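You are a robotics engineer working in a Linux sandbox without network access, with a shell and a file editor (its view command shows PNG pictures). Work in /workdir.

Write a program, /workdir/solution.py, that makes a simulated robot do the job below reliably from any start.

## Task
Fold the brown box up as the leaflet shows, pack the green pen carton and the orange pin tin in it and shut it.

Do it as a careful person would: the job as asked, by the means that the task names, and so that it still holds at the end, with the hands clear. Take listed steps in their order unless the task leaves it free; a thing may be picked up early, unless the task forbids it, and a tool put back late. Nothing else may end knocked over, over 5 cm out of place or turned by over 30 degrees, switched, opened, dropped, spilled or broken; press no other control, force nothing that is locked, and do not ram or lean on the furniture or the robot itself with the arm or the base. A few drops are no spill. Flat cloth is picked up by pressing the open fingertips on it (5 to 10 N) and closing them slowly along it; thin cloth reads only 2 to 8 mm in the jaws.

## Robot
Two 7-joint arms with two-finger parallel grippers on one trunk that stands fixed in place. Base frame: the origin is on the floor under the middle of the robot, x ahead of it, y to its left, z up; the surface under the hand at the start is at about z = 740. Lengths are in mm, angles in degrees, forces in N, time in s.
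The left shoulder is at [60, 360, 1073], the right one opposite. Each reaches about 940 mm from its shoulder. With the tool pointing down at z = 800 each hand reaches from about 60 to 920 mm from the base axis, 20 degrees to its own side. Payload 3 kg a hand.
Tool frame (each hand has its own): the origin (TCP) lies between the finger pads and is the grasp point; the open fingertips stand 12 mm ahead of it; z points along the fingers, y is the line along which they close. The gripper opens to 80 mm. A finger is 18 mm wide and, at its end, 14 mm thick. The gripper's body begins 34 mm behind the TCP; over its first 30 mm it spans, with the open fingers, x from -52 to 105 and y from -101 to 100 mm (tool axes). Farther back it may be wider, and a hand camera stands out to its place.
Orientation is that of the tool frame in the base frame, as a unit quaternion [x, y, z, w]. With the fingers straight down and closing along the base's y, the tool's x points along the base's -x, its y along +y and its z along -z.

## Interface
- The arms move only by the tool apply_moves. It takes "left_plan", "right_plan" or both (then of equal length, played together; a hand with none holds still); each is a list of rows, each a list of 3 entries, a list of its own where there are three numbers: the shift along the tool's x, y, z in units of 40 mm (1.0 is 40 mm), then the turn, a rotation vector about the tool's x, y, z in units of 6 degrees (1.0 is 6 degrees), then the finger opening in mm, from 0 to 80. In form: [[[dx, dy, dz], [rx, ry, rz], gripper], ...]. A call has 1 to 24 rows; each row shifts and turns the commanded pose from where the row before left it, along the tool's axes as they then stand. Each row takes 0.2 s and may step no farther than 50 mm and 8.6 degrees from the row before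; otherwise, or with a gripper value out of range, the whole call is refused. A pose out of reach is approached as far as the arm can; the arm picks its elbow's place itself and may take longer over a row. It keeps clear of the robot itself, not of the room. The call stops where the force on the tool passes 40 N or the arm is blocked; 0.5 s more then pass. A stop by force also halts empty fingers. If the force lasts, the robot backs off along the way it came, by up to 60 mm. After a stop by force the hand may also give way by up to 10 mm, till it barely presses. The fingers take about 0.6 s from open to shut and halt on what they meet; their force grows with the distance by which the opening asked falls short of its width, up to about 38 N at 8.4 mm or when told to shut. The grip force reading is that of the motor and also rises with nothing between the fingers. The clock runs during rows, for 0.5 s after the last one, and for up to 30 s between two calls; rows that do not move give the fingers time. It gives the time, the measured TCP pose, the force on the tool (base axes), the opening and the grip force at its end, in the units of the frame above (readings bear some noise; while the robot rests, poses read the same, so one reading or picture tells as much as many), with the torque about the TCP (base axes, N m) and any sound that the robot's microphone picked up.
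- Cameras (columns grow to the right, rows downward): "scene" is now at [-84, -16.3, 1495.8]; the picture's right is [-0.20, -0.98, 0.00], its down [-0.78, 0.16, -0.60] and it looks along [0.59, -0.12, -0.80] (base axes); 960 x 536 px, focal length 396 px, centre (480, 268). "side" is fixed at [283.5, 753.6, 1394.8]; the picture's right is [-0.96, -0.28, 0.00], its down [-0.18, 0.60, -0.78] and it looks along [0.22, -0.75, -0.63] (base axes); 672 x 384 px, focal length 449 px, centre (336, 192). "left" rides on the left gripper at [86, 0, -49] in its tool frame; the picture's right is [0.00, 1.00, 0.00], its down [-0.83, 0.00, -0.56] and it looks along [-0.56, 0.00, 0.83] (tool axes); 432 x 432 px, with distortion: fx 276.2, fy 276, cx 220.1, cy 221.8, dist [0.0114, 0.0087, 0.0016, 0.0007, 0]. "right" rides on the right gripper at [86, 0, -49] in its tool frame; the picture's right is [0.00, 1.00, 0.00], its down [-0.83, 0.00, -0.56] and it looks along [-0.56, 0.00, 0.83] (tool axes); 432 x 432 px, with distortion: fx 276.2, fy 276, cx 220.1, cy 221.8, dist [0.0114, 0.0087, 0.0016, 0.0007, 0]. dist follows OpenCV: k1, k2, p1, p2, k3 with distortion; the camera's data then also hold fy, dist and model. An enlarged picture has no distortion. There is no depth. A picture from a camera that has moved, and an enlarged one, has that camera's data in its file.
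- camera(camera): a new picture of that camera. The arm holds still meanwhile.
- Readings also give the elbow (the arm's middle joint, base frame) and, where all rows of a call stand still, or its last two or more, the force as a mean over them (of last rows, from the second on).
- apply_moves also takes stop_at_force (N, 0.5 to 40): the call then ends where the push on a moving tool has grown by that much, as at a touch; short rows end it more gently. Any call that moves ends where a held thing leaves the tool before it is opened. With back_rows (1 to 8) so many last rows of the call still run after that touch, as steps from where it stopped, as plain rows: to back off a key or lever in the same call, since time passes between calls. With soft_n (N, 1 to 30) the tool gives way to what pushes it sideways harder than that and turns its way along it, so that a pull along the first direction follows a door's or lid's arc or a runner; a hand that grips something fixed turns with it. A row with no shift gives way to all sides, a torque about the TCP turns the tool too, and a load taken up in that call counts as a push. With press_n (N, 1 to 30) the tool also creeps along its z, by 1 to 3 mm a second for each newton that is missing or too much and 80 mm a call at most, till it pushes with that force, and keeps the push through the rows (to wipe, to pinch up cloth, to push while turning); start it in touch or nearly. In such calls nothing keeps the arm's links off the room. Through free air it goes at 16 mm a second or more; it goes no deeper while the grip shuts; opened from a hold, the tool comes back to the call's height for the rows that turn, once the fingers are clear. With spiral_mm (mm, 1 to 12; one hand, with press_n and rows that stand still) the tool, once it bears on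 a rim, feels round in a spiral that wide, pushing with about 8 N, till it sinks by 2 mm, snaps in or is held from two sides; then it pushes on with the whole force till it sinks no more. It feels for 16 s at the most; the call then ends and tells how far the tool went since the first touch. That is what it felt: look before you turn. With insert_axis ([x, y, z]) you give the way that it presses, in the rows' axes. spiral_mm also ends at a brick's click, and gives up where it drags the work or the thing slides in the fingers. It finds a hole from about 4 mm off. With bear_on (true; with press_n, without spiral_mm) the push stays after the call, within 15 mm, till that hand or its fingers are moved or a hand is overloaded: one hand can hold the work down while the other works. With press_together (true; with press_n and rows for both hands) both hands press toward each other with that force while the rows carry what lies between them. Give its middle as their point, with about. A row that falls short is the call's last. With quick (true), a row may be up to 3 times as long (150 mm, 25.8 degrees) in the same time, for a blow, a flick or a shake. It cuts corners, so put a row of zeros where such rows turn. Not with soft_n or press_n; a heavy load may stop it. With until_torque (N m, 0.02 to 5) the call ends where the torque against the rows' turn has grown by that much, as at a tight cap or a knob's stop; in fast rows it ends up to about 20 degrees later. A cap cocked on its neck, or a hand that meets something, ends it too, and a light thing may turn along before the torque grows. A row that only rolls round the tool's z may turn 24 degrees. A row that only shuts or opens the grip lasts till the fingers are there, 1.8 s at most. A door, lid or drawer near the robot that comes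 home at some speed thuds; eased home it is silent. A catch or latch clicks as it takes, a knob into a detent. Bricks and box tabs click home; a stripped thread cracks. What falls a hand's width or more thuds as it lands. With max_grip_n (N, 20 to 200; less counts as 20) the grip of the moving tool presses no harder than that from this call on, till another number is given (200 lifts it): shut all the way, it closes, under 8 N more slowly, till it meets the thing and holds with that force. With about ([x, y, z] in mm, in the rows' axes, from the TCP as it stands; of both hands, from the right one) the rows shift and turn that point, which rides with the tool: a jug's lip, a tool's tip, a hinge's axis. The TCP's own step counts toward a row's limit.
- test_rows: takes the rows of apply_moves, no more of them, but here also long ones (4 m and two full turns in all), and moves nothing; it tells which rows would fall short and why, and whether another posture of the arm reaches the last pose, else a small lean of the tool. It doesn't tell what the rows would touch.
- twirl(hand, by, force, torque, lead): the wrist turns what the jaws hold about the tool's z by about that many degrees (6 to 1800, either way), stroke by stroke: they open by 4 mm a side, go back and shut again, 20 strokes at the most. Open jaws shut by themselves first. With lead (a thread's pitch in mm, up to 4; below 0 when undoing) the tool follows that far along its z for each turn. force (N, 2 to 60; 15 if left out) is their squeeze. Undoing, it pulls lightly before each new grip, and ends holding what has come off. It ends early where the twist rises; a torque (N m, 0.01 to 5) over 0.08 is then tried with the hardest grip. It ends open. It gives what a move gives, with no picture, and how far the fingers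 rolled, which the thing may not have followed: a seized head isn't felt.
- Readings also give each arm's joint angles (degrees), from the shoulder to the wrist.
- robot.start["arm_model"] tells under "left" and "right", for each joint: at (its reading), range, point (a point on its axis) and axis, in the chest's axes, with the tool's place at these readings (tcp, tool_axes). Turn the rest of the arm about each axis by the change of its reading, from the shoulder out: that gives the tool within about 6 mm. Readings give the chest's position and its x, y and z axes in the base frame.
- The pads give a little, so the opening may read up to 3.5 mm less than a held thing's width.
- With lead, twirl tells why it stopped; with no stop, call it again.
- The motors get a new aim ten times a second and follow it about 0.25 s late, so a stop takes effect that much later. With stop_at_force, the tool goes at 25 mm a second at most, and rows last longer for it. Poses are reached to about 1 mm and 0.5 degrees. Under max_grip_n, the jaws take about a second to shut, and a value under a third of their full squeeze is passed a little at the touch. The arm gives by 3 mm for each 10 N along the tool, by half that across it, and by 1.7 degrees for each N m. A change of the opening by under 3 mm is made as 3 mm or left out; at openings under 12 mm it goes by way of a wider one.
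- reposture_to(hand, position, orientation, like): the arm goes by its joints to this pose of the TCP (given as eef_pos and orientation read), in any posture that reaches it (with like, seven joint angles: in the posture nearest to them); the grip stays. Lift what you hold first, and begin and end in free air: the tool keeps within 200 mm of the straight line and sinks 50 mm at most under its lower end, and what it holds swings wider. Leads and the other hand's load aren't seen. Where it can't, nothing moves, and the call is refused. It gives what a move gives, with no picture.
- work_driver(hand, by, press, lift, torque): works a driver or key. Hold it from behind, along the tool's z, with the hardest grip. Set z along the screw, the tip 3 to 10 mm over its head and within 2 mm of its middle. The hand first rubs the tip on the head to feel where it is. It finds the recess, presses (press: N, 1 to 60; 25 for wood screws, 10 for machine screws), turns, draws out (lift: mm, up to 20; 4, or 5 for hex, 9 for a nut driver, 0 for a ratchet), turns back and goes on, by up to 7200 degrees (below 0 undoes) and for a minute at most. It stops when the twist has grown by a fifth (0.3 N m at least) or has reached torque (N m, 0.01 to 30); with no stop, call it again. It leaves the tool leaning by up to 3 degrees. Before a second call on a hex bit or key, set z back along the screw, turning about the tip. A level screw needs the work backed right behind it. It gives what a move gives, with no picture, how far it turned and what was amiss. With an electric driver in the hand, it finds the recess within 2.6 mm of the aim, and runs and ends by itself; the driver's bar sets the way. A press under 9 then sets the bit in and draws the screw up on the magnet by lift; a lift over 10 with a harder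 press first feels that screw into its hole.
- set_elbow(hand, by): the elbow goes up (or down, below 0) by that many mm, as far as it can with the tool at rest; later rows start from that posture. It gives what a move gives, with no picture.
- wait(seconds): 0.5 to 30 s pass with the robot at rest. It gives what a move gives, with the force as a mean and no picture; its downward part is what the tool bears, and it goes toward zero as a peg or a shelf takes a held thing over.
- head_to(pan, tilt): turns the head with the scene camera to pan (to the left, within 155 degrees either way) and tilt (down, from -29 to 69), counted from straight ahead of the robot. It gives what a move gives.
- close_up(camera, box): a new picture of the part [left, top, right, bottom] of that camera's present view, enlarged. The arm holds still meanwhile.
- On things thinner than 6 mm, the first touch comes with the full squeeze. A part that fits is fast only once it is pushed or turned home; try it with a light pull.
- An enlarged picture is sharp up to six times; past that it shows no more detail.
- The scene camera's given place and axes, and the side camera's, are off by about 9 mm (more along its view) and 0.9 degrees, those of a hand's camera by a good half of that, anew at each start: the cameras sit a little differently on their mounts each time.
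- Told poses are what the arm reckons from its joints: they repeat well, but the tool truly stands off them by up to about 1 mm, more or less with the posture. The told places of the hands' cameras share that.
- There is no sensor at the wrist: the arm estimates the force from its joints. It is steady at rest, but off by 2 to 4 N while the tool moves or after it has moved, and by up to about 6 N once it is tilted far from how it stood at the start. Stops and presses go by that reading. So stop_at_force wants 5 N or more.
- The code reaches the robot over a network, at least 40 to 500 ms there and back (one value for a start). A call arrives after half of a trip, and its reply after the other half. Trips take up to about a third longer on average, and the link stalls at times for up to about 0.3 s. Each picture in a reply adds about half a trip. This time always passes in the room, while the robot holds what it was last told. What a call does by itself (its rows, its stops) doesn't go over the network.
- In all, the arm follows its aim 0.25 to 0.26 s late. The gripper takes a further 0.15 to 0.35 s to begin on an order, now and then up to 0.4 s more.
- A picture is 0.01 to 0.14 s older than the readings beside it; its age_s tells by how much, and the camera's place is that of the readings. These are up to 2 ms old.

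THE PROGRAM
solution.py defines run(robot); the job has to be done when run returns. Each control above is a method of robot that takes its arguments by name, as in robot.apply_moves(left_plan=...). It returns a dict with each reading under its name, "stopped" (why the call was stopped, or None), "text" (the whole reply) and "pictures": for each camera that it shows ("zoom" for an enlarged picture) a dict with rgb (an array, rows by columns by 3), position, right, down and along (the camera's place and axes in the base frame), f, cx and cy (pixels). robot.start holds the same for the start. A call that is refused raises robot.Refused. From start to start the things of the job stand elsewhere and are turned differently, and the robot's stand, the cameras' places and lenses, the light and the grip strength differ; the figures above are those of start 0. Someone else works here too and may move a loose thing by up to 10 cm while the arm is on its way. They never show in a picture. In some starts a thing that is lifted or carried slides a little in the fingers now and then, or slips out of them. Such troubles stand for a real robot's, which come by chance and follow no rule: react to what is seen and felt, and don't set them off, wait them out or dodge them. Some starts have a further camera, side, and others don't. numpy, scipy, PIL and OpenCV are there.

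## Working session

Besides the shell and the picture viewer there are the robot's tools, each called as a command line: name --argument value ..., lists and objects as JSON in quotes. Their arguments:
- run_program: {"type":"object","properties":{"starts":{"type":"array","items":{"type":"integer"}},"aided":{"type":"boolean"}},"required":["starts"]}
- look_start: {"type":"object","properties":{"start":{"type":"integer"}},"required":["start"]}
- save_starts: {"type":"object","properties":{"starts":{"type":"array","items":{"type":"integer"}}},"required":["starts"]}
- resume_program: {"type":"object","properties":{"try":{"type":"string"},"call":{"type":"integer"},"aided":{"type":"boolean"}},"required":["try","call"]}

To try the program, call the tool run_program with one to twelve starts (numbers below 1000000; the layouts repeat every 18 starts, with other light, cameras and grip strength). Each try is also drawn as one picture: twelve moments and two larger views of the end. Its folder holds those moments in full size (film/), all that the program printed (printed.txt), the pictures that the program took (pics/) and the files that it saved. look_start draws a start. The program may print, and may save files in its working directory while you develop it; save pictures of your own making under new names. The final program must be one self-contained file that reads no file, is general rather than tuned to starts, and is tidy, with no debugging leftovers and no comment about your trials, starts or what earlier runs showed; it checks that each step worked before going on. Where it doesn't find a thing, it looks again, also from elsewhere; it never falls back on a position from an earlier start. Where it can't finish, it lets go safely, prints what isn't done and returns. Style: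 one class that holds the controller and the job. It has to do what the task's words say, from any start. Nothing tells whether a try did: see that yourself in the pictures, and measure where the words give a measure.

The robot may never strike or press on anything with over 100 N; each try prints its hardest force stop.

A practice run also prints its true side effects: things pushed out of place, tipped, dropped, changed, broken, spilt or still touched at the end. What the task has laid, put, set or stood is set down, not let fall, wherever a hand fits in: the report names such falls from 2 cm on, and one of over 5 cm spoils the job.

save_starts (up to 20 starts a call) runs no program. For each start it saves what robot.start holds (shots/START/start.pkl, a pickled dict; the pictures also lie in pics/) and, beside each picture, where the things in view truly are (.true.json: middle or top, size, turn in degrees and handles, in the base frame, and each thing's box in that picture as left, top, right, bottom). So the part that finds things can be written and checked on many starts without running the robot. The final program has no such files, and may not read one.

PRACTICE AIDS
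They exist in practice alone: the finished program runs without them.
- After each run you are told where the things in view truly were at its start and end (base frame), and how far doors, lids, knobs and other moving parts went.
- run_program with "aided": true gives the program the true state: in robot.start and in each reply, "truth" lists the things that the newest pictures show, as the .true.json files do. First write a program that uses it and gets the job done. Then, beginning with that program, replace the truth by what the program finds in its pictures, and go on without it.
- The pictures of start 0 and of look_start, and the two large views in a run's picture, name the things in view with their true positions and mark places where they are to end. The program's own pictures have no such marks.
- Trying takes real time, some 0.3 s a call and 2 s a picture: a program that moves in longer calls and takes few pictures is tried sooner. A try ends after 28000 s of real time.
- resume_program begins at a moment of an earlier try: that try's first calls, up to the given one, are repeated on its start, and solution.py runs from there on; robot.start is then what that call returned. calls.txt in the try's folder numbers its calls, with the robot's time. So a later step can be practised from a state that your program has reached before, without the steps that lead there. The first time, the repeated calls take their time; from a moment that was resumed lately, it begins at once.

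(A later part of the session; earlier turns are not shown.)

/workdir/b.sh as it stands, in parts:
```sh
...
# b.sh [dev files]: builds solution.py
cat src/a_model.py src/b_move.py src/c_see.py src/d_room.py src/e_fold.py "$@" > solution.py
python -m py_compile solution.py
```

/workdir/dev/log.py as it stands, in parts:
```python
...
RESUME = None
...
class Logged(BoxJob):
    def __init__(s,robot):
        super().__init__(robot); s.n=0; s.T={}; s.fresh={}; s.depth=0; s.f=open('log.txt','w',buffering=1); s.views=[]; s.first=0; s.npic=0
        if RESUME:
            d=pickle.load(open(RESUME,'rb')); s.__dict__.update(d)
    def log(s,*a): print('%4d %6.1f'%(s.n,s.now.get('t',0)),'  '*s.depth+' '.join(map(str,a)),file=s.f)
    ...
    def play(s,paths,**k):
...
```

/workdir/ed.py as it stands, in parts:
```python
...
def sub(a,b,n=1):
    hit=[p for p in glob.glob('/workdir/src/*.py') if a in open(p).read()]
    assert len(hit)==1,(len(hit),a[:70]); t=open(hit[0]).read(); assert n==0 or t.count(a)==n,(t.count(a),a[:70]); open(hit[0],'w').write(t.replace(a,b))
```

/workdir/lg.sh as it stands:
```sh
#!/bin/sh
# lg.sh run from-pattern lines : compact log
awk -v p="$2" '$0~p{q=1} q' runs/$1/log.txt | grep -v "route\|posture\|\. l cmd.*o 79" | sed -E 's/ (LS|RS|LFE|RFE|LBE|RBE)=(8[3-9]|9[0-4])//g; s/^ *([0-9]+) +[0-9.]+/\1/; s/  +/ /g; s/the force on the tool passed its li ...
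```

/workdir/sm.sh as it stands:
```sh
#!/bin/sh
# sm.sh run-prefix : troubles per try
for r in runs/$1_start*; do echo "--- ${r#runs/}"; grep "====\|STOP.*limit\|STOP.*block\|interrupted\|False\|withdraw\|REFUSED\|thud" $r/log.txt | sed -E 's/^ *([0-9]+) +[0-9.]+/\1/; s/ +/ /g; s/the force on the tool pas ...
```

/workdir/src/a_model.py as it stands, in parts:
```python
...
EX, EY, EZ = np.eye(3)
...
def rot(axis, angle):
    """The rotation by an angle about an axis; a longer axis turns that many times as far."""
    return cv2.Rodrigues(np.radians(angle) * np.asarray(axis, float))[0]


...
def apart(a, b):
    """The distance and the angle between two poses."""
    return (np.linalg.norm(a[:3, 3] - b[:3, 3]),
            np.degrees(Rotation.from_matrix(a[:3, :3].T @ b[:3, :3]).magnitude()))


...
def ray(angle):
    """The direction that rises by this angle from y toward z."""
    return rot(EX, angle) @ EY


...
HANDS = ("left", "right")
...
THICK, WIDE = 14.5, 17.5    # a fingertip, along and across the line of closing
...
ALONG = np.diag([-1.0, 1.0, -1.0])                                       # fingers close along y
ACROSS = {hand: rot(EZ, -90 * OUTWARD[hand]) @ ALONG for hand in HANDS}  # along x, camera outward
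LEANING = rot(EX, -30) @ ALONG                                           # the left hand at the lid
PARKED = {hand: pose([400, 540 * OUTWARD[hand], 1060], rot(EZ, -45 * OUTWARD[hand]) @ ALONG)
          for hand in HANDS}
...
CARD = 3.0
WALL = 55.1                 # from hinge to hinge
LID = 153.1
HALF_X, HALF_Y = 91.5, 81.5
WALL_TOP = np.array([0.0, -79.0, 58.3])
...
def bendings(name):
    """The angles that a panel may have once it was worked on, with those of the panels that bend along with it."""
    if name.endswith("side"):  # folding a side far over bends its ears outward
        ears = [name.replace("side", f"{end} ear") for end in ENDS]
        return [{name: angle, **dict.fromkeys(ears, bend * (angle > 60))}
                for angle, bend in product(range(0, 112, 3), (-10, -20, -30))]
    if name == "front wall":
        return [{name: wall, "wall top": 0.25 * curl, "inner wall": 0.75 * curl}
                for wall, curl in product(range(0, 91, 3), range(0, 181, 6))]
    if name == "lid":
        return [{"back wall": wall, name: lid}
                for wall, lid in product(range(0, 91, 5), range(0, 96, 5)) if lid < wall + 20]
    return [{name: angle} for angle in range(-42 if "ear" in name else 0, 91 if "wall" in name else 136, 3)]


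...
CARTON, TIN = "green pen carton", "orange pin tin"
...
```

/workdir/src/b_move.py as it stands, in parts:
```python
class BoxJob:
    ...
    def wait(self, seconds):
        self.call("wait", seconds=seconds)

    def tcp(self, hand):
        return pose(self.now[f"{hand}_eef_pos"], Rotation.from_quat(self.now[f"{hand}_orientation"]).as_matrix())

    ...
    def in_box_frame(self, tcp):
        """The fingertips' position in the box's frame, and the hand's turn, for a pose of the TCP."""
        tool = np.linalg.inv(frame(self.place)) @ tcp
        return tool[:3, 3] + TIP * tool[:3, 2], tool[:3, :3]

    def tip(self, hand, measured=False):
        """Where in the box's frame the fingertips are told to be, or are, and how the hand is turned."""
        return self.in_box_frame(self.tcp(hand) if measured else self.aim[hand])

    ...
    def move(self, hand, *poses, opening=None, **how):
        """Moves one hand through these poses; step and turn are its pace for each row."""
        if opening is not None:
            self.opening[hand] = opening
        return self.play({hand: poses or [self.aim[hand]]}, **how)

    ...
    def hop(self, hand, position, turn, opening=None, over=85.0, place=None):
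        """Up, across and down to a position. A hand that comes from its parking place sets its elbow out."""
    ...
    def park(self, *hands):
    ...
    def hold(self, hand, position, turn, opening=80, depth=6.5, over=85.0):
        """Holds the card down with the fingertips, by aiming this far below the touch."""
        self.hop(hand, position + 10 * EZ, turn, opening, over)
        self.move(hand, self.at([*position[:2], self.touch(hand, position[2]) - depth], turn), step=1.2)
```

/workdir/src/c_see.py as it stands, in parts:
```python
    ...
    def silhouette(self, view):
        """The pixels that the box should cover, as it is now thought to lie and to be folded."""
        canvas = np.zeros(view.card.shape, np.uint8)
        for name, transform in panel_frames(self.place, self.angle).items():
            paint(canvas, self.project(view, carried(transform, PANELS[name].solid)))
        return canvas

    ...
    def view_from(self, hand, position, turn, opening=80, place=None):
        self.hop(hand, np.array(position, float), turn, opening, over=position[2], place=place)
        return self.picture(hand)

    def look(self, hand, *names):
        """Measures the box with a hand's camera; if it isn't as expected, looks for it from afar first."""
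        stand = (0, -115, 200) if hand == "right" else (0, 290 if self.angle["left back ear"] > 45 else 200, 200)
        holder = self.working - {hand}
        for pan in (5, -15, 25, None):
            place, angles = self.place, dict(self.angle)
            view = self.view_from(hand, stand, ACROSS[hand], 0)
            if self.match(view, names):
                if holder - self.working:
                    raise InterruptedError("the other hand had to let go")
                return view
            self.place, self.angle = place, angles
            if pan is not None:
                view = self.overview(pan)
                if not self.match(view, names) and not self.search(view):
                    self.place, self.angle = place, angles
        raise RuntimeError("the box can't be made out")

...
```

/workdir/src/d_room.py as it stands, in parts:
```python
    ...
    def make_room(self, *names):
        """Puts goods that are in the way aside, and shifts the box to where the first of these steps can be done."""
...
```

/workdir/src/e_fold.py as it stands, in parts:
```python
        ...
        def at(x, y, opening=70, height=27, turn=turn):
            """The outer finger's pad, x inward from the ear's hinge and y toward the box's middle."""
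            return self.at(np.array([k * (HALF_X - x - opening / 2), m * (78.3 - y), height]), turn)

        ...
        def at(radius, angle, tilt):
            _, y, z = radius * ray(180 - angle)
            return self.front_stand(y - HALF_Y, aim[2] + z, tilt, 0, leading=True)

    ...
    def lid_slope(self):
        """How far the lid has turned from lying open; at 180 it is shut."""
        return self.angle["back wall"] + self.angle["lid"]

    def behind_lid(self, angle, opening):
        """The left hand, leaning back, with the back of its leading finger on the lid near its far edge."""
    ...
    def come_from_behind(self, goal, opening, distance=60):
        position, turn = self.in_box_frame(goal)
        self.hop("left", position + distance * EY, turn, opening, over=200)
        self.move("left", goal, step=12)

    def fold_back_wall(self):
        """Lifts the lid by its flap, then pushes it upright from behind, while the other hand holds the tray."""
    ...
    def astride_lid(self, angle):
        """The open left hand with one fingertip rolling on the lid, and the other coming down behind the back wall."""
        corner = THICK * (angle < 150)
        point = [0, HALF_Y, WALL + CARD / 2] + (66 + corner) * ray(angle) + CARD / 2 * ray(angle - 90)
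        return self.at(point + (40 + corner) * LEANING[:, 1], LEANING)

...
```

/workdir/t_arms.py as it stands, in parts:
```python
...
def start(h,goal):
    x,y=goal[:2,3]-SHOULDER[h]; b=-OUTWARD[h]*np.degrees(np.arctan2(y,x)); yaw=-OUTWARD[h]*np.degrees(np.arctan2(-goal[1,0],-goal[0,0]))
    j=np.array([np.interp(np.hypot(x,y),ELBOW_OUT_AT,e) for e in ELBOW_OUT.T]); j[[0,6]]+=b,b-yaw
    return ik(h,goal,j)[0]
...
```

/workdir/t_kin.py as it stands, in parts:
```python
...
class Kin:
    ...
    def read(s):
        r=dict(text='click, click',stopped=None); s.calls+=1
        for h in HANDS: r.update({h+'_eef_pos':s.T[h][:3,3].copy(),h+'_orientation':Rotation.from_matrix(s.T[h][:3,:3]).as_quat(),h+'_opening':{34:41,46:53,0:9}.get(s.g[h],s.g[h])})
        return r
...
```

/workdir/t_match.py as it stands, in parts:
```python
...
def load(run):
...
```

```bash
cd /workdir && ./sm.sh 074; ./lg.sh 074_start375 "==== 13" 70 170
```

```text
--- 074_start361
[0@0] [1@23] [2@25] [3@54] [4@77] [5@110] [6@161] [7@194] [8@218] [9@257] [10@282] [11@313] [12@331] [13@349] 
--- 074_start371
[0@0] [1@23] [2@25] 
   26 REFUSED reposture_to it found no way there; nothing moved [3@76] [4@112] [5@157] 
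   183 => False [5@183] [6@243] [7@276] [8@299] [9@339] [10@363] [11@403] [12@421] [13@439] 
   460 STOP row 6 (left hand): LIMIT at 40 N 
   468 => False [13@468] 
--- 074_start374
[0@0] [1@23] [2@25] [3@65] [4@100] [5@133] [6@188] [7@221] [8@244] [9@273] [10@298] [11@329] [12@347] [13@365] 
--- 074_start375
[0@0] [1@23] [2@25] [3@77] [4@100] [5@145] [6@196] [7@229] [8@253] [9@279] [10@304] [11@335] [12@353] [13@371] 
   373 REFUSED reposture_to it found no way there; nothing moved 
   391 STOP row 6 (left hand): LIMIT at 45 N 
   392 STOP row 8 (left hand): LIMIT at 49 N 
   393 STOP row 8 (left hand): LIMIT at 44 N 
   393 > withdraw [13@405] 
   416 STOP row 12 (left hand): LIMIT at 44 N 
   423 => False [13@423] 
   435 STOP row 18 (right hand): LIMIT at 40 N ( [[2.0, -1.0, 1.0], [2.0, -2.0, -1.0]] 
   435 > withdraw [13@447] 
   462 > withdraw [13@474] 
   489 > withdraw 
   501 > withdraw 
--- 074_start376
[0@0] [1@23] [2@25] [3@65] [4@115] [5@148] [6@209] [7@242] [8@266] [9@290] [10@327] [11@358] [12@376] [13@394] 
--- 074_start377
[0@0] [1@23] [2@25] 
   32 interrupted: the green pen carton isn't in the fingers 
   32 interrupted: the green pen carton isn't in the fingers 
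   32 > withdraw [3@93] [4@129] [5@162] 
   191 => False [5@191] [6@282] [7@315] [8@338] [9@364] [10@401] [11@432] [12@450] [13@468] 
   489 STOP row 5 (left hand): LIMIT at 46 N 
   497 => False [13@497] 
   516 STOP row 6 (left hand): LIMIT at 46 N 
   517 STOP row 8 (left hand): LIMIT at 43 N 
   518 STOP row 7 (left hand): LIMIT at 43 N 
   518 > withdraw [13@530] 
   541 STOP row 11 (left hand): LIMIT at 41 N 
   542 STOP row 7 (left hand): LIMIT at 46 N 
   543 STOP row 8 (left hand): LIMIT at 45 N 
   543 > withdraw [13@554] 
   565 STOP row 11 (left hand): LIMIT at 44 N 
   566 STOP row 7 (left hand): LIMIT at 46 N 
   567 STOP row 8 (left hand): LIMIT at 45 N 
   567 > withdraw [13@578] 
   589 STOP row 12 (left hand): LIMIT at 43 N 
   590 STOP row 7 (left hand): LIMIT at 47 N 
   591 STOP row 8 (left hand): LIMIT at 47 N 
   591 > withdraw 
   602 > withdraw 
371 ==== 13 shutting the lid
375 match left True est [532.1 -36.2 0.4] FW=90 WT=90 IW=90 BW=17 L=13 LF=65 LLW=95 RLW=95 | err [1.9 1. 0.4] WT=86 L=4 BW=23
377 match right True est [531.5 -37.4 -0. ] FW=90 WT=90 IW=90 BW=16 L=13 LF=65 LLW=96 RLW=96 | err [ 1.3 -0.3 0. ] WT=86 L=4 RBE=95
377 > hold right [ 0. -72.8 64.5] 60
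379 . r cmd [ -0. -72.8 62.2] off [-0.7 -0.2 2.4] a0.3 F [ 1. -2. 8.] o 59.6 g0
380 . r cmd [ -0. -72.8 59.6] off [-0.7 -0.1 4.9] a0.4 F [ 0. -2. 14.] o 59.6 g0
382 ~ LF=79 
383 ~ BW=88 L=13 LF=65 
384 ~ BW=91 L=53 
386 ~ L=68 [531. -39. 0. 0.]
388 ~ BW=86 L=76 LF=93 [531. -34. 0. 0.]
391 STOP row 6 (left hand): LIMIT at 45 N (th [[3.0, 4.0, 1.0], [1.0, -1.0, 0.0]]
392 STOP row 8 (left hand): LIMIT at 49 N (th [[1.0, -3.0, 3.0], [1.0, -2.0, -1.0]]
393 STOP row 8 (left hand): LIMIT at 44 N (th [[0.0, -1.0, 0.0], [1.0, -2.0, -0.0]]
393 > withdraw
394 ~ [530. -43. -1. 0.]
405 ==== 13 shutting the lid
409 match left True est [533.7 -42.5 0.2] FW=91 WT=90 IW=90 BW=82 L=91 LF=64 LLW=94 RLW=95 | err [4.1 0.3 0.7] BW=86 L=76 LF=91 WT=86
413 match right True est [530.7 -42.7 -0.5] FW=90 WT=90 IW=90 BW=79 L=85 LF=64 LLW=95 RLW=95 | err [1.1 0.1 0. ] LF=91 WT=86 L=76 BW=86
416 STOP row 12 (left hand): LIMIT at 44 N (t [[1.0, -1.0, 2.0], [1.0, -0.0, -1.0]]
417 ~ L=89 LF=28 [530. -45. -1. 0.]
419 ~ IW=93 L=68 LF=45 [530. -42. -1. 0.]
420 ~ BW=52 L=54 
423 match right True est [531. -42. -0.7] FW=90 WT=90 IW=90 BW=46 L=60 LF=86 LLW=94 RLW=94 | err [ 1.3 0.2 -0.1] WT=86 LF=45 IW=93 L=54
423 => False est [531. -42. -0.7] FW=90 WT=90 IW=90 BW=46 L=60 LF=86 LLW=94 RLW=94 | err [ 1.3 0.2 -0.1] WT=86 LF=45 IW=93 L=54
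423 ==== 13 shutting the lid
428 match left True est [532. -41.4 -0.2] FW=90 WT=90 IW=90 BW=51 L=58 LF=86 LLW=94 RLW=94 | err [2.2 0.6 0.4] WT=86 IW=93 LF=45 L=54
430 match right True est [531.1 -41.6 -0.7] FW=90 WT=90 IW=90 BW=49 L=55 LF=86 LLW=94 RLW=94 | err [ 1.3 0.4 -0.1] WT=86 LF=45 IW=93
430 > hold right [ 0. -72.8 64.5] 60
433 . r cmd [ -0. -72.8 59.9] off [ 0. -0.2 4.9] a0.2 F [-0. -2. 11.] o 59.9 g0
435 STOP row 18 (right hand): LIMIT at 40 N ( [[2.0, -1.0, 1.0], [2.0, -2.0, -1.0]]
435 > withdraw
436 ~ BW=63 L=58 [531. -48. -1. 0.]
441 ~ BW=52 L=54 
447 ==== 13 shutting the lid
451 match left True est [532.7 -47.1 -0.7] FW=90 WT=90 IW=90 BW=51 L=59 LF=86 LLW=96 RLW=96 | err [2.1 0.5 0.3] L=54 LF=45 WT=86 IW=94
455 match right True est [531.7 -47.7 -0.9] FW=91 WT=90 IW=90 BW=50 L=56 LF=86 LLW=95 RLW=95 | err [ 1.1 -0. 0.1] WT=86 LF=45 IW=94
455 > hold right [ 0. -72.8 64.5] 60
457 . r cmd [ -0. -72.8 62.2] off [ 0.3 -0.2 2.5] a0.2 F [-1. 0. 9.] o 60.3 g0
458 . r cmd [ -0. -72.8 59.7] off [ 0.3 -0.2 4.9] a0.2 F [-2. 0. 14.] o 60.3 g0
460 ~ BW=76 LBE=109 RBE=95 [532. -79. -1. 0.]
462 ~ [534. -83. -1. 0.]
462 > withdraw
463 ~ BW=81 L=57 
464 ~ RLW=93 
465 ~ LBE=106 
466 ~ BW=84 L=62 
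468 ~ BW=68 L=56 
470 ~ BW=58 
471 ~ BW=52 
474 ==== 13 shutting the lid
478 match left True est [535.4 -83.2 -0.8] FW=90 WT=90 IW=90 BW=51 L=59 LF=86 LLW=96 RLW=97 | err [1.7 0.2 0.2] L=54 LF=45 RLW=92 WT=85 IW=94
482 match right True est [534.9 -83.5 -0.9] FW=90 WT=90 IW=90 BW=50 L=56 LF=86 LLW=96 RLW=94 | err [ 1.3 -0.1 0.1] WT=85 LF=45 IW=94
482 > hold right [ 0. -72.8 64.5] 60
485 . r cmd [ 0. -72.8 59.6] off [ 0.9 -0. 4.9] a0.2 F [-1. -1. 14.] o 60.3 g0
487 ~ BW=66 LBE=96 RBE=96 [ 534. -132. -2. 0.]
488 ~ [ 534. -134. -1. 0.]
489 ~ [ 536. -146. -1. 0.]
489 > withdraw
490 ~ LBE=99 RBE=101 
492 ~ RBE=103 
493 ~ LBE=102 
494 ~ [ 536. -148. -1. 0.]
495 ~ BW=54 RBE=95 
501 > withdraw
501 mount {'scene': array([-1.1, -0.2, -0.8, 0.4, -0.2, -0.2]), 'left': array([ 3.6, 0.5, 0.9, 0.3, -0.4, 0.3]), 'right': array([-5.6, -1.1, -0.5, 0.3, 0.1, 0.4])}
```

```bash
cd /workdir && ./lg.sh 074_start377 "==== 13" 50 170; echo; ./lg.sh 074_start371 "==== 13" 40 170
```

```text
468 ==== 13 shutting the lid
473 match left True est [512.7 72.1 1. ] FW=89 WT=90 IW=90 BW=20 L=9 LF=62 LLW=96 RLW=95 | err [ 1.3 0.9 -0.2] L=4 BW=24
475 match right True est [511.7 72.2 1. ] FW=91 WT=90 IW=90 BW=20 L=8 LF=62 LLW=98 RLW=96 | err [ 0.4 1.1 -0.2] L=4
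475 > hold right [ 0. -72.8 64.5] 60
478 . r cmd [ -0. -72.8 59.2] off [-0.1 -0.6 4.9] a0.4 F [-1. -0. 12.] o 59.8 g0
480 ~ LF=72 
481 ~ BW=88 L=12 LF=62 
482 ~ BW=91 L=48 
483 ~ L=51 LF=50 
484 ~ L=68 [511. 69. 1. 0.]
486 ~ BW=86 L=75 LF=90 [512. 76. 1. 0.]
487 . l cmd [-0. 52.2 52.9] off [0.4 2.6 6.3] a0.4 F [-5. 10. 19.] o 80.0 g1
489 STOP row 5 (left hand): LIMIT at 46 N (th [[0.0, -1.0, 1.0], [1.0, 1.0, 0.0]]
490 ~ BW=90 L=87 LF=30 
490 . l cmd [-0. 50.1 35.8] off [0.3 1.7 4.8] a0.7 F [-4. 0. 15.] o 80.0 g1
492 ~ BW=85 L=68 LF=46 
493 ~ BW=51 L=52 
497 match right True est [512.2 76.5 0.7] FW=91 WT=90 IW=90 BW=98 L=90 LF=85 LLW=96 RLW=95 | err [ 0.3 1.1 -0.2] LF=46 L=52
497 => False est [512.2 76.5 0.7] FW=91 WT=90 IW=90 BW=98 L=90 LF=85 LLW=96 RLW=95 | err [ 0.3 1.1 -0.2] LF=46 L=52
497 ==== 13 shutting the lid
502 match left True est [513.4 76.1 0.8] FW=91 WT=90 IW=90 BW=49 L=58 LF=85 LLW=97 RLW=95 | err [ 1.4 0.7 -0.1] L=52 LF=46
504 match right True est [512.3 76.6 0.6] FW=91 WT=90 IW=90 BW=48 L=55 LF=85 LLW=97 RLW=95 | err [ 0.3 1.2 -0.2] LF=46 BW=51
504 > hold right [ 0. -72.8 64.5] 60
507 . r cmd [ 0. -72.8 59.2] off [-0.4 0.7 5. ] a0.3 F [ 0. 0. 12.] o 59.8 g0
509 ~ BW=86 L=56 
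510 ~ BW=83 L=60 [512. 73. 0. 0.]
511 ~ BW=86 L=74 
513 ~ LF=90 [511. 81. 0. 0.]
514 . l cmd [ 0. 52.2 52.9] off [0.5 2.5 6.2] a0.3 F [-6. 7. 18.] o 80.0 g0
515 ~ L=76 
516 STOP row 6 (left hand): LIMIT at 46 N (th [[1.0, -0.0, -0.0], [1.0, 1.0, -0.0]]
517 STOP row 8 (left hand): LIMIT at 43 N (th [[1.0, -0.0, 2.0], [2.0, 2.0, 0.0]]
518 STOP row 7 (left hand): LIMIT at 43 N (th [[1.0, 0.0, 2.0], [1.0, 2.0, -1.0]]
518 > withdraw
519 ~ [512. 71. 0. 0.]
530 ==== 13 shutting the lid
534 match left True est [513.8 71.2 -0.1] FW=91 WT=90 IW=90 BW=86 L=95 LF=85 LLW=97 RLW=97 | err [1.4 0.3 0. ] L=77 RLW=94 LF=91
538 match right True est [513. 72.1 -0.1] FW=91 WT=90 IW=90 BW=87 L=95 LF=85 LLW=97 RLW=97 | err [0.6 1.3 0.1] LF=91 L=77 RLW=94
541 STOP row 11 (left hand): LIMIT at 41 N (t [[-0.0, -0.0, 5.0], [1.0, 2.0, -1.0]]
542 STOP row 7 (left hand): LIMIT at 46 N (th [[-0.0, -2.0, 3.0], [0.0, 1.0, -1.0]]
543 STOP row 8 (left hand): LIMIT at 45 N (th [[-1.0, -2.0, 2.0], [0.0, 1.0, 1.0]]
543 > withdraw
544 ~ [510. 60. 0. 0.]
554 ==== 13 shutting the lid
558 match left True est [511.8 61. -0.4] FW=91 WT=90 IW=90 BW=86 L=95 LF=85 LLW=97 RLW=97 | err [ 1.5 0.6 -0. ] L=77 RLW=94 LF=91
562 match right True est [511. 61.4 -0.4] FW=91 WT=90 IW=90 BW=87 L=95 LF=85 LLW=97 RLW=97 | err [ 0.6 1. -0.1] LF=91 L=77 RLW=94
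565 STOP row 11 (left hand): LIMIT at 44 N (t [[-0.0, -0.0, 4.0], [2.0, 0.0, -0.0]]
566 STOP row 7 (left hand): LIMIT at 46 N (th [[-2.0, 3.0, 1.0], [1.0, 1.0, -0.0]]
567 STOP row 8 (left hand): LIMIT at 45 N (th [[-1.0, 2.0, -0.0], [-0.0, 1.0, -1.0]]
567 > withdraw

439 ==== 13 shutting the lid
444 match left True est [ 431.8 -140.7 -0.1] FW=86 WT=90 IW=90 BW=17 L=13 LF=63 LLW=96 RLW=94 | err [ 2. -0.7 -0.1] L=4 FW=90 BW=23
446 match right True est [ 430.6 -138.5 -0.2] FW=90 WT=90 IW=90 BW=16 L=12 LF=63 LLW=97 RLW=95 | err [ 0.9 1.6 -0.3] L=4 RBE=96
446 > hold right [ 0. -72.8 64.5] 60
449 . r cmd [ 0. -72.8 59.3] off [-0.6 0. 4.8] a0.5 F [-1. -2. 14.] o 59.6 g0
451 ~ LF=76 
452 ~ BW=87 L=13 LF=63 
453 ~ BW=91 L=48 
454 ~ L=51 LF=51 
455 ~ L=67 
457 ~ BW=86 L=75 LF=93 [ 430. -136. -1. 0.]
458 ~ 
458 . l cmd [-0. 52.2 52.9] off [0.7 1.7 5.2] a0.4 F [-6. 9. 19.] o 80.1 g0
460 STOP row 6 (left hand): LIMIT at 40 N (th [[-2.0, 2.0, 3.0], [-2.0, -1.0, -0.0]]
461 ~ BW=90 L=86 LF=36 [ 431. -138. -1. 0.]
461 . l cmd [-0. 50.1 35.8] off [ 1.3 -0. 4.9] a0.7 F [-3. 2. 14.] o 80.1 g0
463 ~ BW=85 L=68 LF=51 
464 ~ BW=51 L=52 
468 match right True est [ 432. -136.3 -0.8] FW=91 WT=90 IW=90 BW=89 L=89 LF=86 LLW=97 RLW=95 | err [ 0.7 1.6 -0.1] LF=51 L=52
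468 => False est [ 432. -136.3 -0.8] FW=91 WT=90 IW=90 BW=89 L=89 LF=86 LLW=97 RLW=95 | err [ 0.7 1.6 -0.1] LF=51 L=52
468 ==== 13 shutting the lid
473 match left True est [ 433. -137.2 -0.5] FW=91 WT=90 IW=90 BW=47 L=62 LF=86 LLW=97 RLW=95 | err [1.8 0.6 0.2] L=52 LF=51 BW=51
475 match right True est [ 431.9 -136.2 -0.8] FW=90 WT=90 IW=90 BW=46 L=59 LF=86 LLW=97 RLW=95 | err [ 0.7 1.6 -0.1] LF=51 L=52 BW=51
475 > hold right [ 0. -72.8 64.5] 60
478 . r cmd [ -0. -72.8 59.2] off [-0.2 -0.2 4.8] a0.2 F [-2. -4. 14.] o 60.5 g0
480 ~ BW=86 LF=55 
481 ~ BW=83 L=60 LF=52 
482 ~ BW=86 L=73 
484 ~ LF=95 [ 431. -135. -1. 0.]
485 ~ L=79 
485 . l cmd [-0. 52.2 52.9] off [ 1.3 -0.2 1.8] a0.1 F [-3. 7. 5.] o 80.1 g0
486 ~ [ 431. -137. -1. 0.]
487 ~ L=93 LF=87 
494 match right True est [ 432.4 -136.4 -1.1] FW=91 WT=90 IW=90 BW=88 L=95 LF=86 LLW=98 RLW=96 | err [ 1. 1.2 -0.1] RLW=93
494 => True est [ 432.4 -136.4 -1.1] FW=91 WT=90 IW=90 BW=88 L=95 LF=86 LLW=98 RLW=96 | err [ 1. 1.2 -0.1] RLW=93
495 mount {'scene': array([-2.3, 1.1, 24.8, -0.3, -0.5, 0.3]), 'left': array([ 4.3, 5.1, -1.9, 0. , 0.3, -0.1]), 'right': array([-1.3, 2.5, -8.5, 0.4, 0.6, -0. ])}
```

```bash
cd /workdir && for r in runs/073_start* runs/074_start361 runs/074_start374 runs/074_start376; do echo "--- $r"; ./lg.sh ${r#runs/} "==== 13" 22 120 | grep -v "match\|hold\| r cmd.*-72.8" | tr '\n' ';' | cut -c1-620; echo; done; grep -n "def astride_lid" -A8 /tmp/src_072/e_fold.py;  grep -n "def tuck_lid" -A50 /tmp/src_072/e_fold.py | head -60
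```

```text
--- runs/073_start201
402 ==== 13 shutting the lid;414 ~ LF=74 ;415 ~ BW=88 L=12 LF=61 ;416 ~ BW=83 L=60 LF=45 ;416 . l cmd [ 0. 55.4 86.5] off [ 0.4 -1.6 3.9] a1.3 F [-3. -2. 16.] o 80.0 g0;417 ~ BW=87 LF=49 [471. 92. 3. 0.];418 ~ BW=90 L=69 [471. 90. 3. 0.];420 ~ LF=102 ;421 ~ BW=87 L=80 LF=98 ;422 ~ LF=94 ;423 ~ L=94 LF=86 ;430 => True est [471. 89.3 2.7] FW=90 WT=90 IW=90 BW=88 L=95 LF=86 LLW=99 RLW=99 | err [0.4 0.5 0.2] WT=84 IW=95 RLW=95 ;431 mount {'scene': array([-2.4, 4.2, 3.3, -0. , -0.3, -0. ]), 'left': array([ 1.3, 4.8, -0.8, 0.2, -0.2, 0.1]), 'right';

--- runs/073_start202
426 ==== 13 shutting the lid;438 ~ LF=71 ;439 ~ BW=87 L=13 LF=62 ;440 ~ BW=82 L=60 LF=48 ;440 . l cmd [ 0. 55.4 86.5] off [-0.7 -1.9 4.9] a1.4 F [-1. -2. 11.] o 80.1 g0;441 ~ BW=86 ;442 ~ BW=90 L=67 [ 408. -203. 0. 0.];444 ~ BW=86 L=73 LF=102 ;445 ~ L=79 [ 408. -201. 0. 0.];446 ~ LF=93 ;447 ~ L=93 LF=87 ;454 => True est [ 408. -199.4 0.6] FW=92 WT=90 IW=90 BW=90 L=95 LF=86 LLW=100 LBE=96 RLW=100 | err [ 0.2 1.4 -0. ] RLW=9;455 mount {'scene': array([ 2.2, 0.2, -7.6, 0.8, 1.1, -0.4]), 'left': array([-0.5, 1.6, -8.4, 0.3, 0.4, -0.1]), 'right':;

--- runs/073_start203
378 ==== 13 shutting the lid;390 ~ LF=79 ;391 ~ BW=88 L=13 LF=64 ;392 ~ L=52 ;394 ~ L=68 ;395 ~ [ 499. -101. 5. 0.];396 ~ L=70 LF=106 ;397 ~ L=77 ;398 ~ LF=94 ;399 ~ L=93 LF=87 ;406 => True est [ 500.3 -101.7 5.3] FW=90 WT=90 IW=90 BW=88 L=95 LF=86 LLW=95 RLW=95 | err [ 1.5 -0.1 0. ] WT=84 IW=95;407 mount {'scene': array([-1.8, 3.4, 10.8, -0.5, -0.4, -0.3]), 'left': array([ 0.6, -1.2, 0.1, 0.2, 0.5, -0.1]), 'right;

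--- runs/073_start206
376 ==== 13 shutting the lid;388 ~ LF=74 ;389 ~ BW=88 L=12 LF=62 ;390 ~ BW=82 L=60 LF=48 ;390 . l cmd [ 0. 55.4 86.5] off [ 0.2 -1.5 4.9] a1.4 F [-2. -1. 10.] o 80.0 g0;391 ~ BW=85 [490. -36. 0. 0.];392 ~ BW=90 L=68 [490. -38. 0. 0.];394 ~ LF=104 ;395 ~ BW=88 L=78 LF=101 ;396 ~ LF=94 ;397 ~ L=94 LF=86 ;404 => True est [490.4 -36.9 0.6] FW=91 WT=90 IW=90 BW=89 L=95 LF=86 LLW=97 RLW=96 | err [0.8 1.3 0.1] ;405 mount {'scene': array([-5.1, -0.4, 15. , 0. , -0.3, 0.3]), 'left': array([-1.5, -1.4, -5.3, -0. , -0.5, 0.5]), 'righ;

--- runs/073_start207
391 ==== 13 shutting the lid;403 ~ LF=75 ;404 ~ BW=88 L=12 LF=64 ;405 ~ BW=82 L=60 LF=49 ;405 . l cmd [-0. 55.4 86.5] off [-0.4 -0.9 4.9] a1.2 F [ 1. 2. 12.] o 80.0 g0;406 ~ BW=86 LF=52 [ 438. -148. -2. 0.];407 ~ BW=90 L=70 ;409 ~ LF=102 [ 438. -150. -1. 0.];410 ~ L=78 ;411 ~ LF=95 ;412 ~ BW=88 L=95 LF=85 ;419 => True est [ 438.5 -150.2 -1.1] FW=91 WT=90 IW=90 BW=89 L=95 LF=86 LLW=97 RLW=95 | err [0.5 0.4 0.4] WT=84 IW=95;420 mount {'scene': array([-3.7, 0.9, 4.4, 0.4, -0.4, -0.8]), 'left': array([ 5. , -2.5, -7.5, 0. , -0. , 0.2]), 'right';

--- runs/073_start208
397 ==== 13 shutting the lid;409 ~ LF=75 ;410 ~ BW=88 L=13 LF=63 ;411 ~ BW=83 L=60 LF=47 ;412 ~ BW=87 LF=50 [440. -6. 0. 0.];413 ~ BW=90 L=69 [441. -9. 0. 0.];415 ~ LF=103 ;416 ~ L=77 ;417 ~ BW=87 LF=94 [440. -12. 0. 0.];418 ~ L=94 LF=86 ;425 => True est [440.7 -11.9 0.1] FW=91 WT=90 IW=90 BW=89 L=95 LF=86 LLW=94 RLW=95 | err [ 0.3 -0.1 -0. ] WT=82 IW=97;426 mount {'scene': array([ 0.7, 3.5, 11.6, -0.3, 0.7, -0.1]), 'left': array([ 1.5, 5.6, -0.1, -0.1, 0.2, -0.1]), 'right;

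--- runs/073_start209
417 ==== 13 shutting the lid;429 ~ LF=75 ;430 ~ BW=88 L=13 LF=62 ;431 ~ BW=82 L=60 LF=46 ;432 ~ BW=86 LF=50 [ 429. -135. 0. 0.];433 ~ BW=90 ;433 . l cmd [-0. 49.4 63.8] off [-0. 3.2 10.2] a1.6 F [-4. 7. 28.] o 78.6 g0;433 > withdraw;435 ~ [ 430. -137. 0. 0.];438 . l cmd [-0. 49.4 63.8] off [ 1.1 1. 10.7] a1.3 F [-2. 2. 27.] o 78.3 g0;439 ~ BW=88 L=50 ;441 ~ BW=80 L=47 ;442 ~ BW=61 L=40 LF=53 ;443 ~ BW=47 ;444 ~ LF=55 ;445 ==== 13 shutting the lid;446 ~ L=34 ;

--- runs/073_start211
482 ==== 13 shutting the lid;494 ~ LF=70 ;495 ~ BW=88 L=12 LF=60 ;496 ~ BW=83 L=60 LF=45 ;497 ~ BW=86 LF=48 [439. -77. 1. 0.];498 ~ BW=90 L=69 ;499 ~ [439. -79. 1. 0.];500 ~ LF=102 ;501 ~ L=78 ;502 ~ BW=88 LF=95 ;503 ~ L=94 LF=86 ;510 => True est [440.3 -80. 1. ] FW=90 WT=90 IW=90 BW=89 L=95 LF=86 LLW=99 RLW=96 | err [0.9 0.4 0.1] WT=84 IW=95 LLW=94;511 mount {'scene': array([ -2.4, -0.1, -13.5, 0.6, -0.5, -0.3]), 'left': array([ 5.4, 6.6, 15.1, 0. , 0.7, -0.3]), 'rig;

--- runs/074_start361
349 ==== 13 shutting the lid;361 ~ LF=75 ;362 ~ BW=88 L=13 LF=65 ;363 ~ BW=91 L=48 ;363 . l cmd [ 0. 65.3 79. ] off [-0.1 2.4 1.9] a0.8 F [-3. 9. 12.] o 78.8 g0;364 ~ L=51 LF=53 ;365 ~ L=68 ;366 ~ [ 491. -100. 0. 0.];367 ~ BW=86 L=74 LF=100 [490. -97. 0. 0.];368 ~ L=81 LF=94 [490. -94. 0. 0.];369 ~ [490. -96. 0. 0.];370 ~ L=94 LF=86 ;377 => True est [491.7 -95. 0.3] FW=91 WT=90 IW=90 BW=89 L=95 LF=86 LLW=96 RLW=97 | err [1.3 1.2 0.1] WT=85 IW=94;378 mount {'scene': array([ 0.5, -4.4, -14.3, -0.1, 0. , 0.3]), 'left': array([ 3.2, 3.3, 15.7, 0.5, 0.7, -0.2]), 'right;

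--- runs/074_start374
365 ==== 13 shutting the lid;377 ~ LF=74 ;378 ~ BW=88 L=13 LF=62 ;379 ~ BW=91 L=48 ;380 ~ L=51 LF=50 ;381 ~ L=68 ;383 ~ BW=86 L=75 LF=96 [501. -78. -3. 0.];384 ~ L=81 ;386 ~ L=93 LF=86 ;393 => True est [501. -78. -3.1] FW=90 WT=90 IW=90 BW=88 L=95 LF=86 LLW=95 RLW=94 | err [0.4 1.2 0. ] WT=86 IW=93;394 mount {'scene': array([-1.3, -2.1, 15.9, 0.6, -0.2, -0.1]), 'left': array([ 2.1, 4. , -6.3, 0.2, -0. , -0.1]), 'righ;

--- runs/074_start376
394 ==== 13 shutting the lid;406 ~ LF=72 ;407 ~ BW=88 L=12 LF=61 ;408 ~ BW=90 L=48 ;408 . l cmd [-0. 65.3 79. ] off [-0.1 1.2 2.6] a0.9 F [-2. 9. 7.] o 78.8 g0;409 ~ L=51 LF=51 ;410 ~ L=67 ;412 ~ BW=86 L=74 LF=98 ;413 ~ L=80 LF=94 [481. -5. 2. 0.];415 ~ L=93 LF=86 [482. -8. 2. 0.];422 => True est [482.3 -7.2 2.5] FW=91 WT=90 IW=90 BW=89 L=95 LF=86 LLW=96 RLW=95 RBE=81 | err [0.7 0.2 0.2] WT=84 IW=95;423 mount {'scene': array([-0.9, 3.1, 13.2, -0. , 0.2, 0.1]), 'left': array([-4. , 2.3, -0.4, 0.3, 0.4, -0.1]), 'right':;

316:    def astride_lid(self, angle, gap=1):
317-        """The open left hand with one finger behind the back wall and the other pressing the lid to an angle."""
318-        turn, slope = rot(EX, -30) @ ALONG, np.radians(180 - angle)
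319-        y = HALF_Y + CARD / 2 + gap - 80 * turn[1, 1]
320-        z = max(WALL + CARD / 2 + CARD / 2 / np.cos(slope) + (HALF_Y - y + back * turn[1, 1]) * np.tan(slope)
321-                + back * turn[2, 1] for back in (0, THICK))
322-        return self.at(np.array([0, y, z]) + 40 * turn[:, 1], turn)
323-
324-    def on_flap(self, lid, flap, lean, radius=29, off=0):
330:    def tuck_lid(self):
331-        """The left hand brings the lid over, while the right holds the tray and then steers the flap in."""
332-        turn = rot(EX, 45) @ ACROSS["right"]
333-        self.hold("right", WALL_TOP - WIDE / 2 * turn[:, 0], turn, 60, depth=5, over=100)
334-        if self.lid_slope() < 60:
335-            self.come_from_behind(self.behind_lid(20, 80), 80)
336-            self.move("left", *(self.behind_lid(angle, 80) for angle in range(25, 101, 5)), step=18)
337-            self.move("left", *(self.behind_lid(angle, 80) for angle in range(103, 143, 3)), self.astride_lid(143, 7),
338-                      step=10)
339-        else:
340-            self.come_from_behind(self.astride_lid(141, 7), 80, 230)
341-        position, turn = self.tip("right")
342-        self.move("right", self.at(position + 7 * EZ, turn), self.at(position + [0, -50, 10], turn), step=10)
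343-        self.move("left", self.astride_lid(150, 7), self.astride_lid(155, 4), self.astride_lid(159), step=4)
344-        if apart(self.aim["left"], self.tcp("left"))[0] > 8:
345-            raise InterruptedError("the lid has caught")
346-        self.move("right", self.on_flap(159, 45, 40, off=45), self.on_flap(159, 45, 40, off=15), step=15)
347-        self.move("right", *(self.on_flap(159, flap, max(25, 53.5 - 0.3 * flap)) for flap in range(45, 109, 9)), step=4)
348-        self.play({"left": [self.astride_lid(angle) for angle in range(160, 168)],
349-                   "right": [self.on_flap(160 + i, 108, 25, 29 - i / 2) for i in range(8)]}, step=3)
350-        position, turn = self.tip("right")
351-        self.move("right", self.at(position + [0, -12, 2], turn), self.at(position + [0, -60, 20], turn), step=8)
352-
353-    def shut(self):
354-        """Tucks the lid's flap in behind the front wall and presses the lid home."""
355-        self.make_room("lid")
356-        self.stand_back("right")
357-        view = self.look("left", "back wall", "lid")
358-        if self.lid_slope() < 15:
359-            self.fold_back_wall()
360-            return False
361-        self.fit([view, self.look("right")])
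362-        if self.lid_slope() < 162:
363-            self.tuck_lid()
364-        else:
365-            self.hop("left", *self.in_box_frame(self.astride_lid(150, 20)), 80, over=200)
366-        self.move("left", *(self.astride_lid(angle) for angle in range(168, 183, 2)), step=3)
367-        self.wait(3)
368-        self.move("left", self.astride_lid(180, 3), self.astride_lid(170, 6), self.astride_lid(150, 20), step=5)
369-        self.park("left")
370-        self.angle.update({"back wall": 89.0, "lid": 91.0, "lid flap": 86.0})
371-        view = self.look("right", "lid")
372-        hidden = (view.masks[CARTON] & self.silhouette(view)).sum() < 300
373-        return hidden and self.angle["back wall"] > 80 and self.lid_slope() > 172
374-
375-    # ------------------------------------------------------------ the job
376-
377-    def steps(self):
378-        steps = [("finding the blank", self.find_blank), ("surveying the table", self.survey)]
379-        steps += [("folding one side up", self.fold_side), ("folding the other side up", self.fold_side)]
380-        steps += [("folding the front ears in", lambda: self.fold_ears("front")),
```

```bash
cd /workdir && ls runs/074_start377 runs/074_start377/pics | head -70; sed -n 478,492p runs/074_start377/calls.txt | cut -c1-200; cat vw.py
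```

```text
runs/074_start377:
calls.txt
film
film.png
log.txt
pics
printed.txt
solution.py
state0.pkl
state1.pkl
state10.pkl
state11.pkl
state12.pkl
state13.pkl
state2.pkl
state3.pkl
state4.pkl
state5.pkl
state6.pkl
state7.pkl
state8.pkl
state9.pkl
views.pkl

runs/074_start377/pics:
000_left.json
000_left.png
000_right.json
000_right.png
000_scene.json
000_scene.png
000_side.json
000_side.png
003_scene.json
003_scene.png
008_left.json
008_left.png
010_left.json
010_left.png
014_left.json
014_left.png
020_right.json
020_right.png
023_right.json
023_right.png
026_right.json
026_right.png
030_scene.json
030_scene.png
035_right.json
035_right.png
052_right.json
052_right.png
055_right.json
055_right.png
069_right.json
069_right.png
071_right.json
071_right.png
085_right.json
085_right.png
094_left.json
094_left.png
107_left.json
107_left.png
116_left.json
116_left.png
121_left.json
121_left.png
130_left.json
478 1022.0 s apply_moves
479 1026.1 s apply_moves
480 1027.8 s apply_moves
481 1033.3 s apply_moves
482 1037.2 s apply_moves
483 1039.3 s apply_moves
484 1041.5 s apply_moves
485 1043.2 s apply_moves
486 1047.5 s apply_moves
487 1049.8 s apply_moves
488 1052.3 s apply_moves
489 1054.0 s apply_moves
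490 1056.5 s apply_moves
491 1060.2 s wait
492 1062.7 s apply_moves
import pickle,cv2,numpy as np,sys
ims=[]
for spec in sys.argv[1:]:
    run,ns=spec.split(':'); V=pickle.load(open(f'runs/{run}/views.pkl','rb'))
    for n in map(int,ns.split(',')):
        v=min(V,key=lambda v:abs(v[0]-n)); im=v[2]['rgb'][...,::-1].copy(); im=cv2.resize(im,(im.shape[1]*360//im.shape[0],360),interpolation=cv2.INTER_AREA); cv2.putText(im,'%s:%d'%(run[4:],v[0]),(3,14),0,.5,(0,255,255)); ims.append(im)
rows=[[]]
for im in ims:
    if sum(i.shape[1] for i in rows[-1])+im.shape[1]>1450: rows.append([])
    rows[-1].append(im)
rows=[np.hstack(r) for r in rows]; W=max(r.shape[1] for r in rows)
cv2.imwrite('m0.png',np.vstack([np.pad(r,((0,0),(0,W-r.shape[1]),(0,0))) for r in rows]))
```

```bash
cd /workdir && cat t_ov.py; python vw.py 074_start377:534,538,497 074_start371:494
```

```text
from t_match import *
run=sys.argv[1]; ns=list(map(int,sys.argv[2].split(','))); names=sys.argv[3].split(',') if len(sys.argv)>3 else None
ims=[]
for a in [a for a in load(run) if a[1] in ns]:
    if names: a=(*a[:-1],names)
    j,v,ok,e,ea=one(a,np.zeros(3))
    _,_,px,nm=j.contour(v); ins,out=(sample(v.vote,px+o*nm) for o in(-3,3))
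    r=(ins>.5)&(out<0); w=(ins<-.7)|(out>.7); print(a[1],a[-1],ok,r.sum(),w.sum(),(ins<-.7).sum(),(out>.7).sum(),len(px),e,{short(k):round(x) for k,x in ea.items() if abs(x)>4})
    im=cv2.undistort(a[3]['rgb'],v.lens,np.array(a[3]['dist']))[...,::-1].copy()
    m=im.copy(); m[v.table]=(0,160,0); m[v.card]=(0,120,220); im=cv2.addWeighted(im,.6,m,.4,0)
    for p,ri,wi in zip(px,r,w): cv2.circle(im,tuple(int(x) for x in p),2,(255,0,0) if ri else (0,0,255) if wi else (255,255,255),-1)
    ims.append(im)
cv2.imwrite('m0.png',np.hstack(ims[:3]))
```

View /workdir/m0.png

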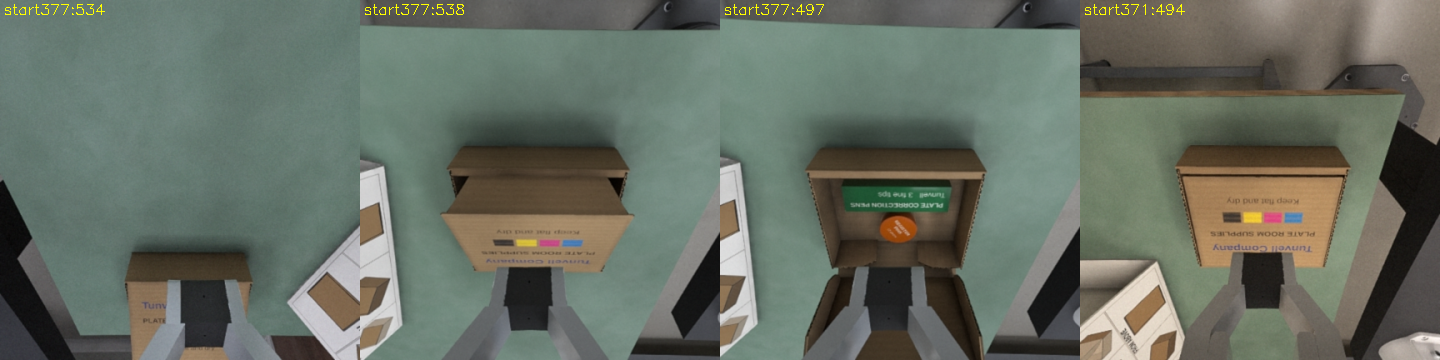

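```bash
cd /workdir && rm -rf /tmp/src_074 && cp -r src /tmp/src_074 && cat > /tmp/e.py <<'EOF'
from ed import sub
import re
s=open('src/e_fold.py').read()
a=s.index('    def astride_lid'); b=s.index('    # ------------------------------------------------------------ the job')
new='''    def astride_lid(self, angle, radius=72):
        """The open left hand with one fingertip rolling on the lid, till the other backs the wall from behind."""
        corner = THICK * (angle < 150)
        radius = min(radius, 67 / abs(ray(angle)[1])) + corner
        point = [0, HALF_Y, WALL + CARD / 2] + radius * ray(angle) + CARD / 2 * ray(angle - 90)
        return self.at(point + (40 + corner) * LEANING[:, 1], LEANING)

    def on_flap(self, lid, flap, lean, radius=29, off=0):
        """The right hand's fingertips against the flap's outer face."""
        turn = rot(EX, lean) @ ACROSS["right"]
        return self.at([0, HALF_Y - off, WALL + CARD / 2] + LID * ray(lid) + radius * ray(lid + flap)
                       + CARD / 2 * ray(lid + flap - 90) + WIDE / 2 * turn[:, 0], turn)

    def bring_lid_over(self):
        """The left hand pushes the lid up and over, while the right holds the tray."""
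        turn = rot(EX, 45) @ ACROSS["right"]
        self.hold("right", WALL_TOP - WIDE / 2 * turn[:, 0], turn, 60, depth=5, over=100)
        if self.lid_slope() < 60:
            self.come_from_behind(self.behind_lid(20, 80), 80)
            self.move("left", *(self.behind_lid(angle, 80) for angle in range(25, 101, 5)), step=18)
            self.move("left", *(self.astride_lid(angle) for angle in range(115, 144, 4)), step=8)
        else:  # with the lid's crease set, only a push near the hinge lets the wings slide over the ears
            self.come_from_behind(self.astride_lid(143, 0), 80, 230)
            self.move("left", self.astride_lid(143), step=8)
        position, turn = self.tip("right")
        self.move("right", self.at(position + 7 * EZ, turn), self.at(position + [0, -50, 10], turn), step=10)

    def tuck_flap(self):
        """The left hand lowers the lid and presses it home, while the right steers the flap in."""
        self.move("left", *(self.astride_lid(angle) for angle in (147, 150, 153, 156, 159)), step=4)
        if apart(self.aim["left"], self.tcp("left"))[0] > 8:
            raise InterruptedError("the lid has caught")
        self.move("right", self.on_flap(159, 45, 40, off=45), self.on_flap(159, 45, 40, off=15), step=15)
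        self.move("right", *(self.on_flap(159, flap, max(25, 53.5 - 0.3 * flap)) for flap in range(45, 109, 9)), step=4)
        self.play({"left": [self.astride_lid(angle) for angle in range(160, 168)],
                   "right": [self.on_flap(160 + i, 108, 25, 29 - i / 2) for i in range(8)]}, step=3)
        position, turn = self.tip("right")
        self.move("right", self.at(position + [0, -12, 2], turn), self.at(position + [0, -60, 20], turn), step=8)
        for angles in (range(168, 173, 2), range(174, 183, 2)):
            self.move("left", *(self.astride_lid(angle) for angle in angles), step=3)
            if apart(self.aim["left"], self.tcp("left"))[0] > 8:
                raise InterruptedError("the flap has caught on the front wall")
        self.wait(3)
        position, turn = self.tip("left")
        self.move("left", *(self.at(position + [0, y, z], turn) for y, z in ((2, 2), (5, 13), (19, 30))), step=5)

    def is_shut(self):
        """Measures the lid, with the hands clear of it."""
        self.park("left")
        view = self.look("right", "back wall", "lid")
        hidden = (view.masks[CARTON] & self.silhouette(view)).sum() < 300
        return hidden and self.angle["back wall"] > 80 and self.lid_slope() > 174

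    def shut(self):
        """Shuts the lid, with its flap behind the front wall."""
        self.make_room("lid")
        if self.is_shut():
            return True
        if self.lid_slope() < 15:
            self.fold_back_wall()
            return False
        self.look("right")
        if self.lid_slope() < 150:
            self.bring_lid_over()
        else:
            self.come_from_behind(self.astride_lid(143), 80, 30)
            self.hop("right", *self.in_box_frame(self.on_flap(159, 45, 40, off=45)), 60)
        self.tuck_flap()
        return self.is_shut()

'''
open('src/e_fold.py','w').write(s[:a]+new+s[b:])
sub('''        stand = (0, -115, 200) if hand == "right" else (0, 290 if self.angle["left back ear"] > 45 else 200, 200)
        holder = self.working - {hand}
''','''        stand = (0, -115, 200) if hand == "right" else (0, 290 if self.angle["left back ear"] > 45 else 200, 200)
        stand, turn = ((-130, 40, 260), ALONG) if "lid" in names else (stand, ACROSS[hand])
        holder = self.working - {hand}
''')
sub('view = self.view_from(hand, stand, ACROSS[hand], 0)','view = self.view_from(hand, stand, turn, 0)')
sub('''        return [{"back wall": wall, name: lid}
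''','''        return [{"back wall": wall, name: lid, "lid flap": 88 if wall + lid > 155 else 55}
''')
EOF
PYTHONPATH=. python /tmp/e.py && python - <<'EOF'
s=open('/workdir/dev/log.py').read()
s=s.replace("d=pickle.load(open(RESUME,'rb')); s.__dict__.update(d)","""path=RESUME[min(RESUME,key=lambda t:abs(t-robot.start['t']))] if isinstance(RESUME,dict) else RESUME
            d=pickle.load(open(path,'rb')); s.__dict__.update(d)
            if isinstance(RESUME,dict):
                s.aim={h:s.tcp(h) for h in HANDS}; s.working={h for h in HANDS if apart(s.aim[h],PARKED[h])[0]>20}""")
open('/workdir/dev/log.py','w').write(s)
EOF
grep -E "^(423|530) " runs/074_start375/calls.txt runs/074_start377/calls.txt; ./b.sh dev/log.py; awk 'length>120' src/*.py
```

```text
runs/074_start375/calls.txt:423 848.6 s camera
runs/074_start377/calls.txt:423 907.0 s apply_moves
runs/074_start377/calls.txt:530 1139.9 s apply_moves
```

```bash
cd /workdir && grep -E "^ *(423|530) " runs/074_start375/log.txt runs/074_start377/log.txt | cut -c1-90; cat > dev/conf.py <<'EOF'
VERBOSE=0; SAVE=1
RESUME={848.6:'/workdir/runs/074_start375/state13.pkl',1139.9:'/workdir/runs/074_start377/state13.pkl'}
EOF
```

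```text
runs/074_start375/log.txt: 423  848.5 match right True est [531.  -42.   -0.7] FW=90 WT=90
runs/074_start375/log.txt: 423  848.5 => False est [531.  -42.   -0.7] FW=90 WT=90 IW=90 B
runs/074_start375/log.txt: 423  848.5 ==== 13 shutting the lid
runs/074_start375/log.txt: 423  848.5 route [531. -42.  -1.] L103
runs/074_start377/log.txt: 423  907.0 ~ LF=93 
runs/074_start377/log.txt: 530 1139.9 ==== 13 shutting the lid
runs/074_start377/log.txt: 530 1139.9 route [513.  76.   1.] L101
```

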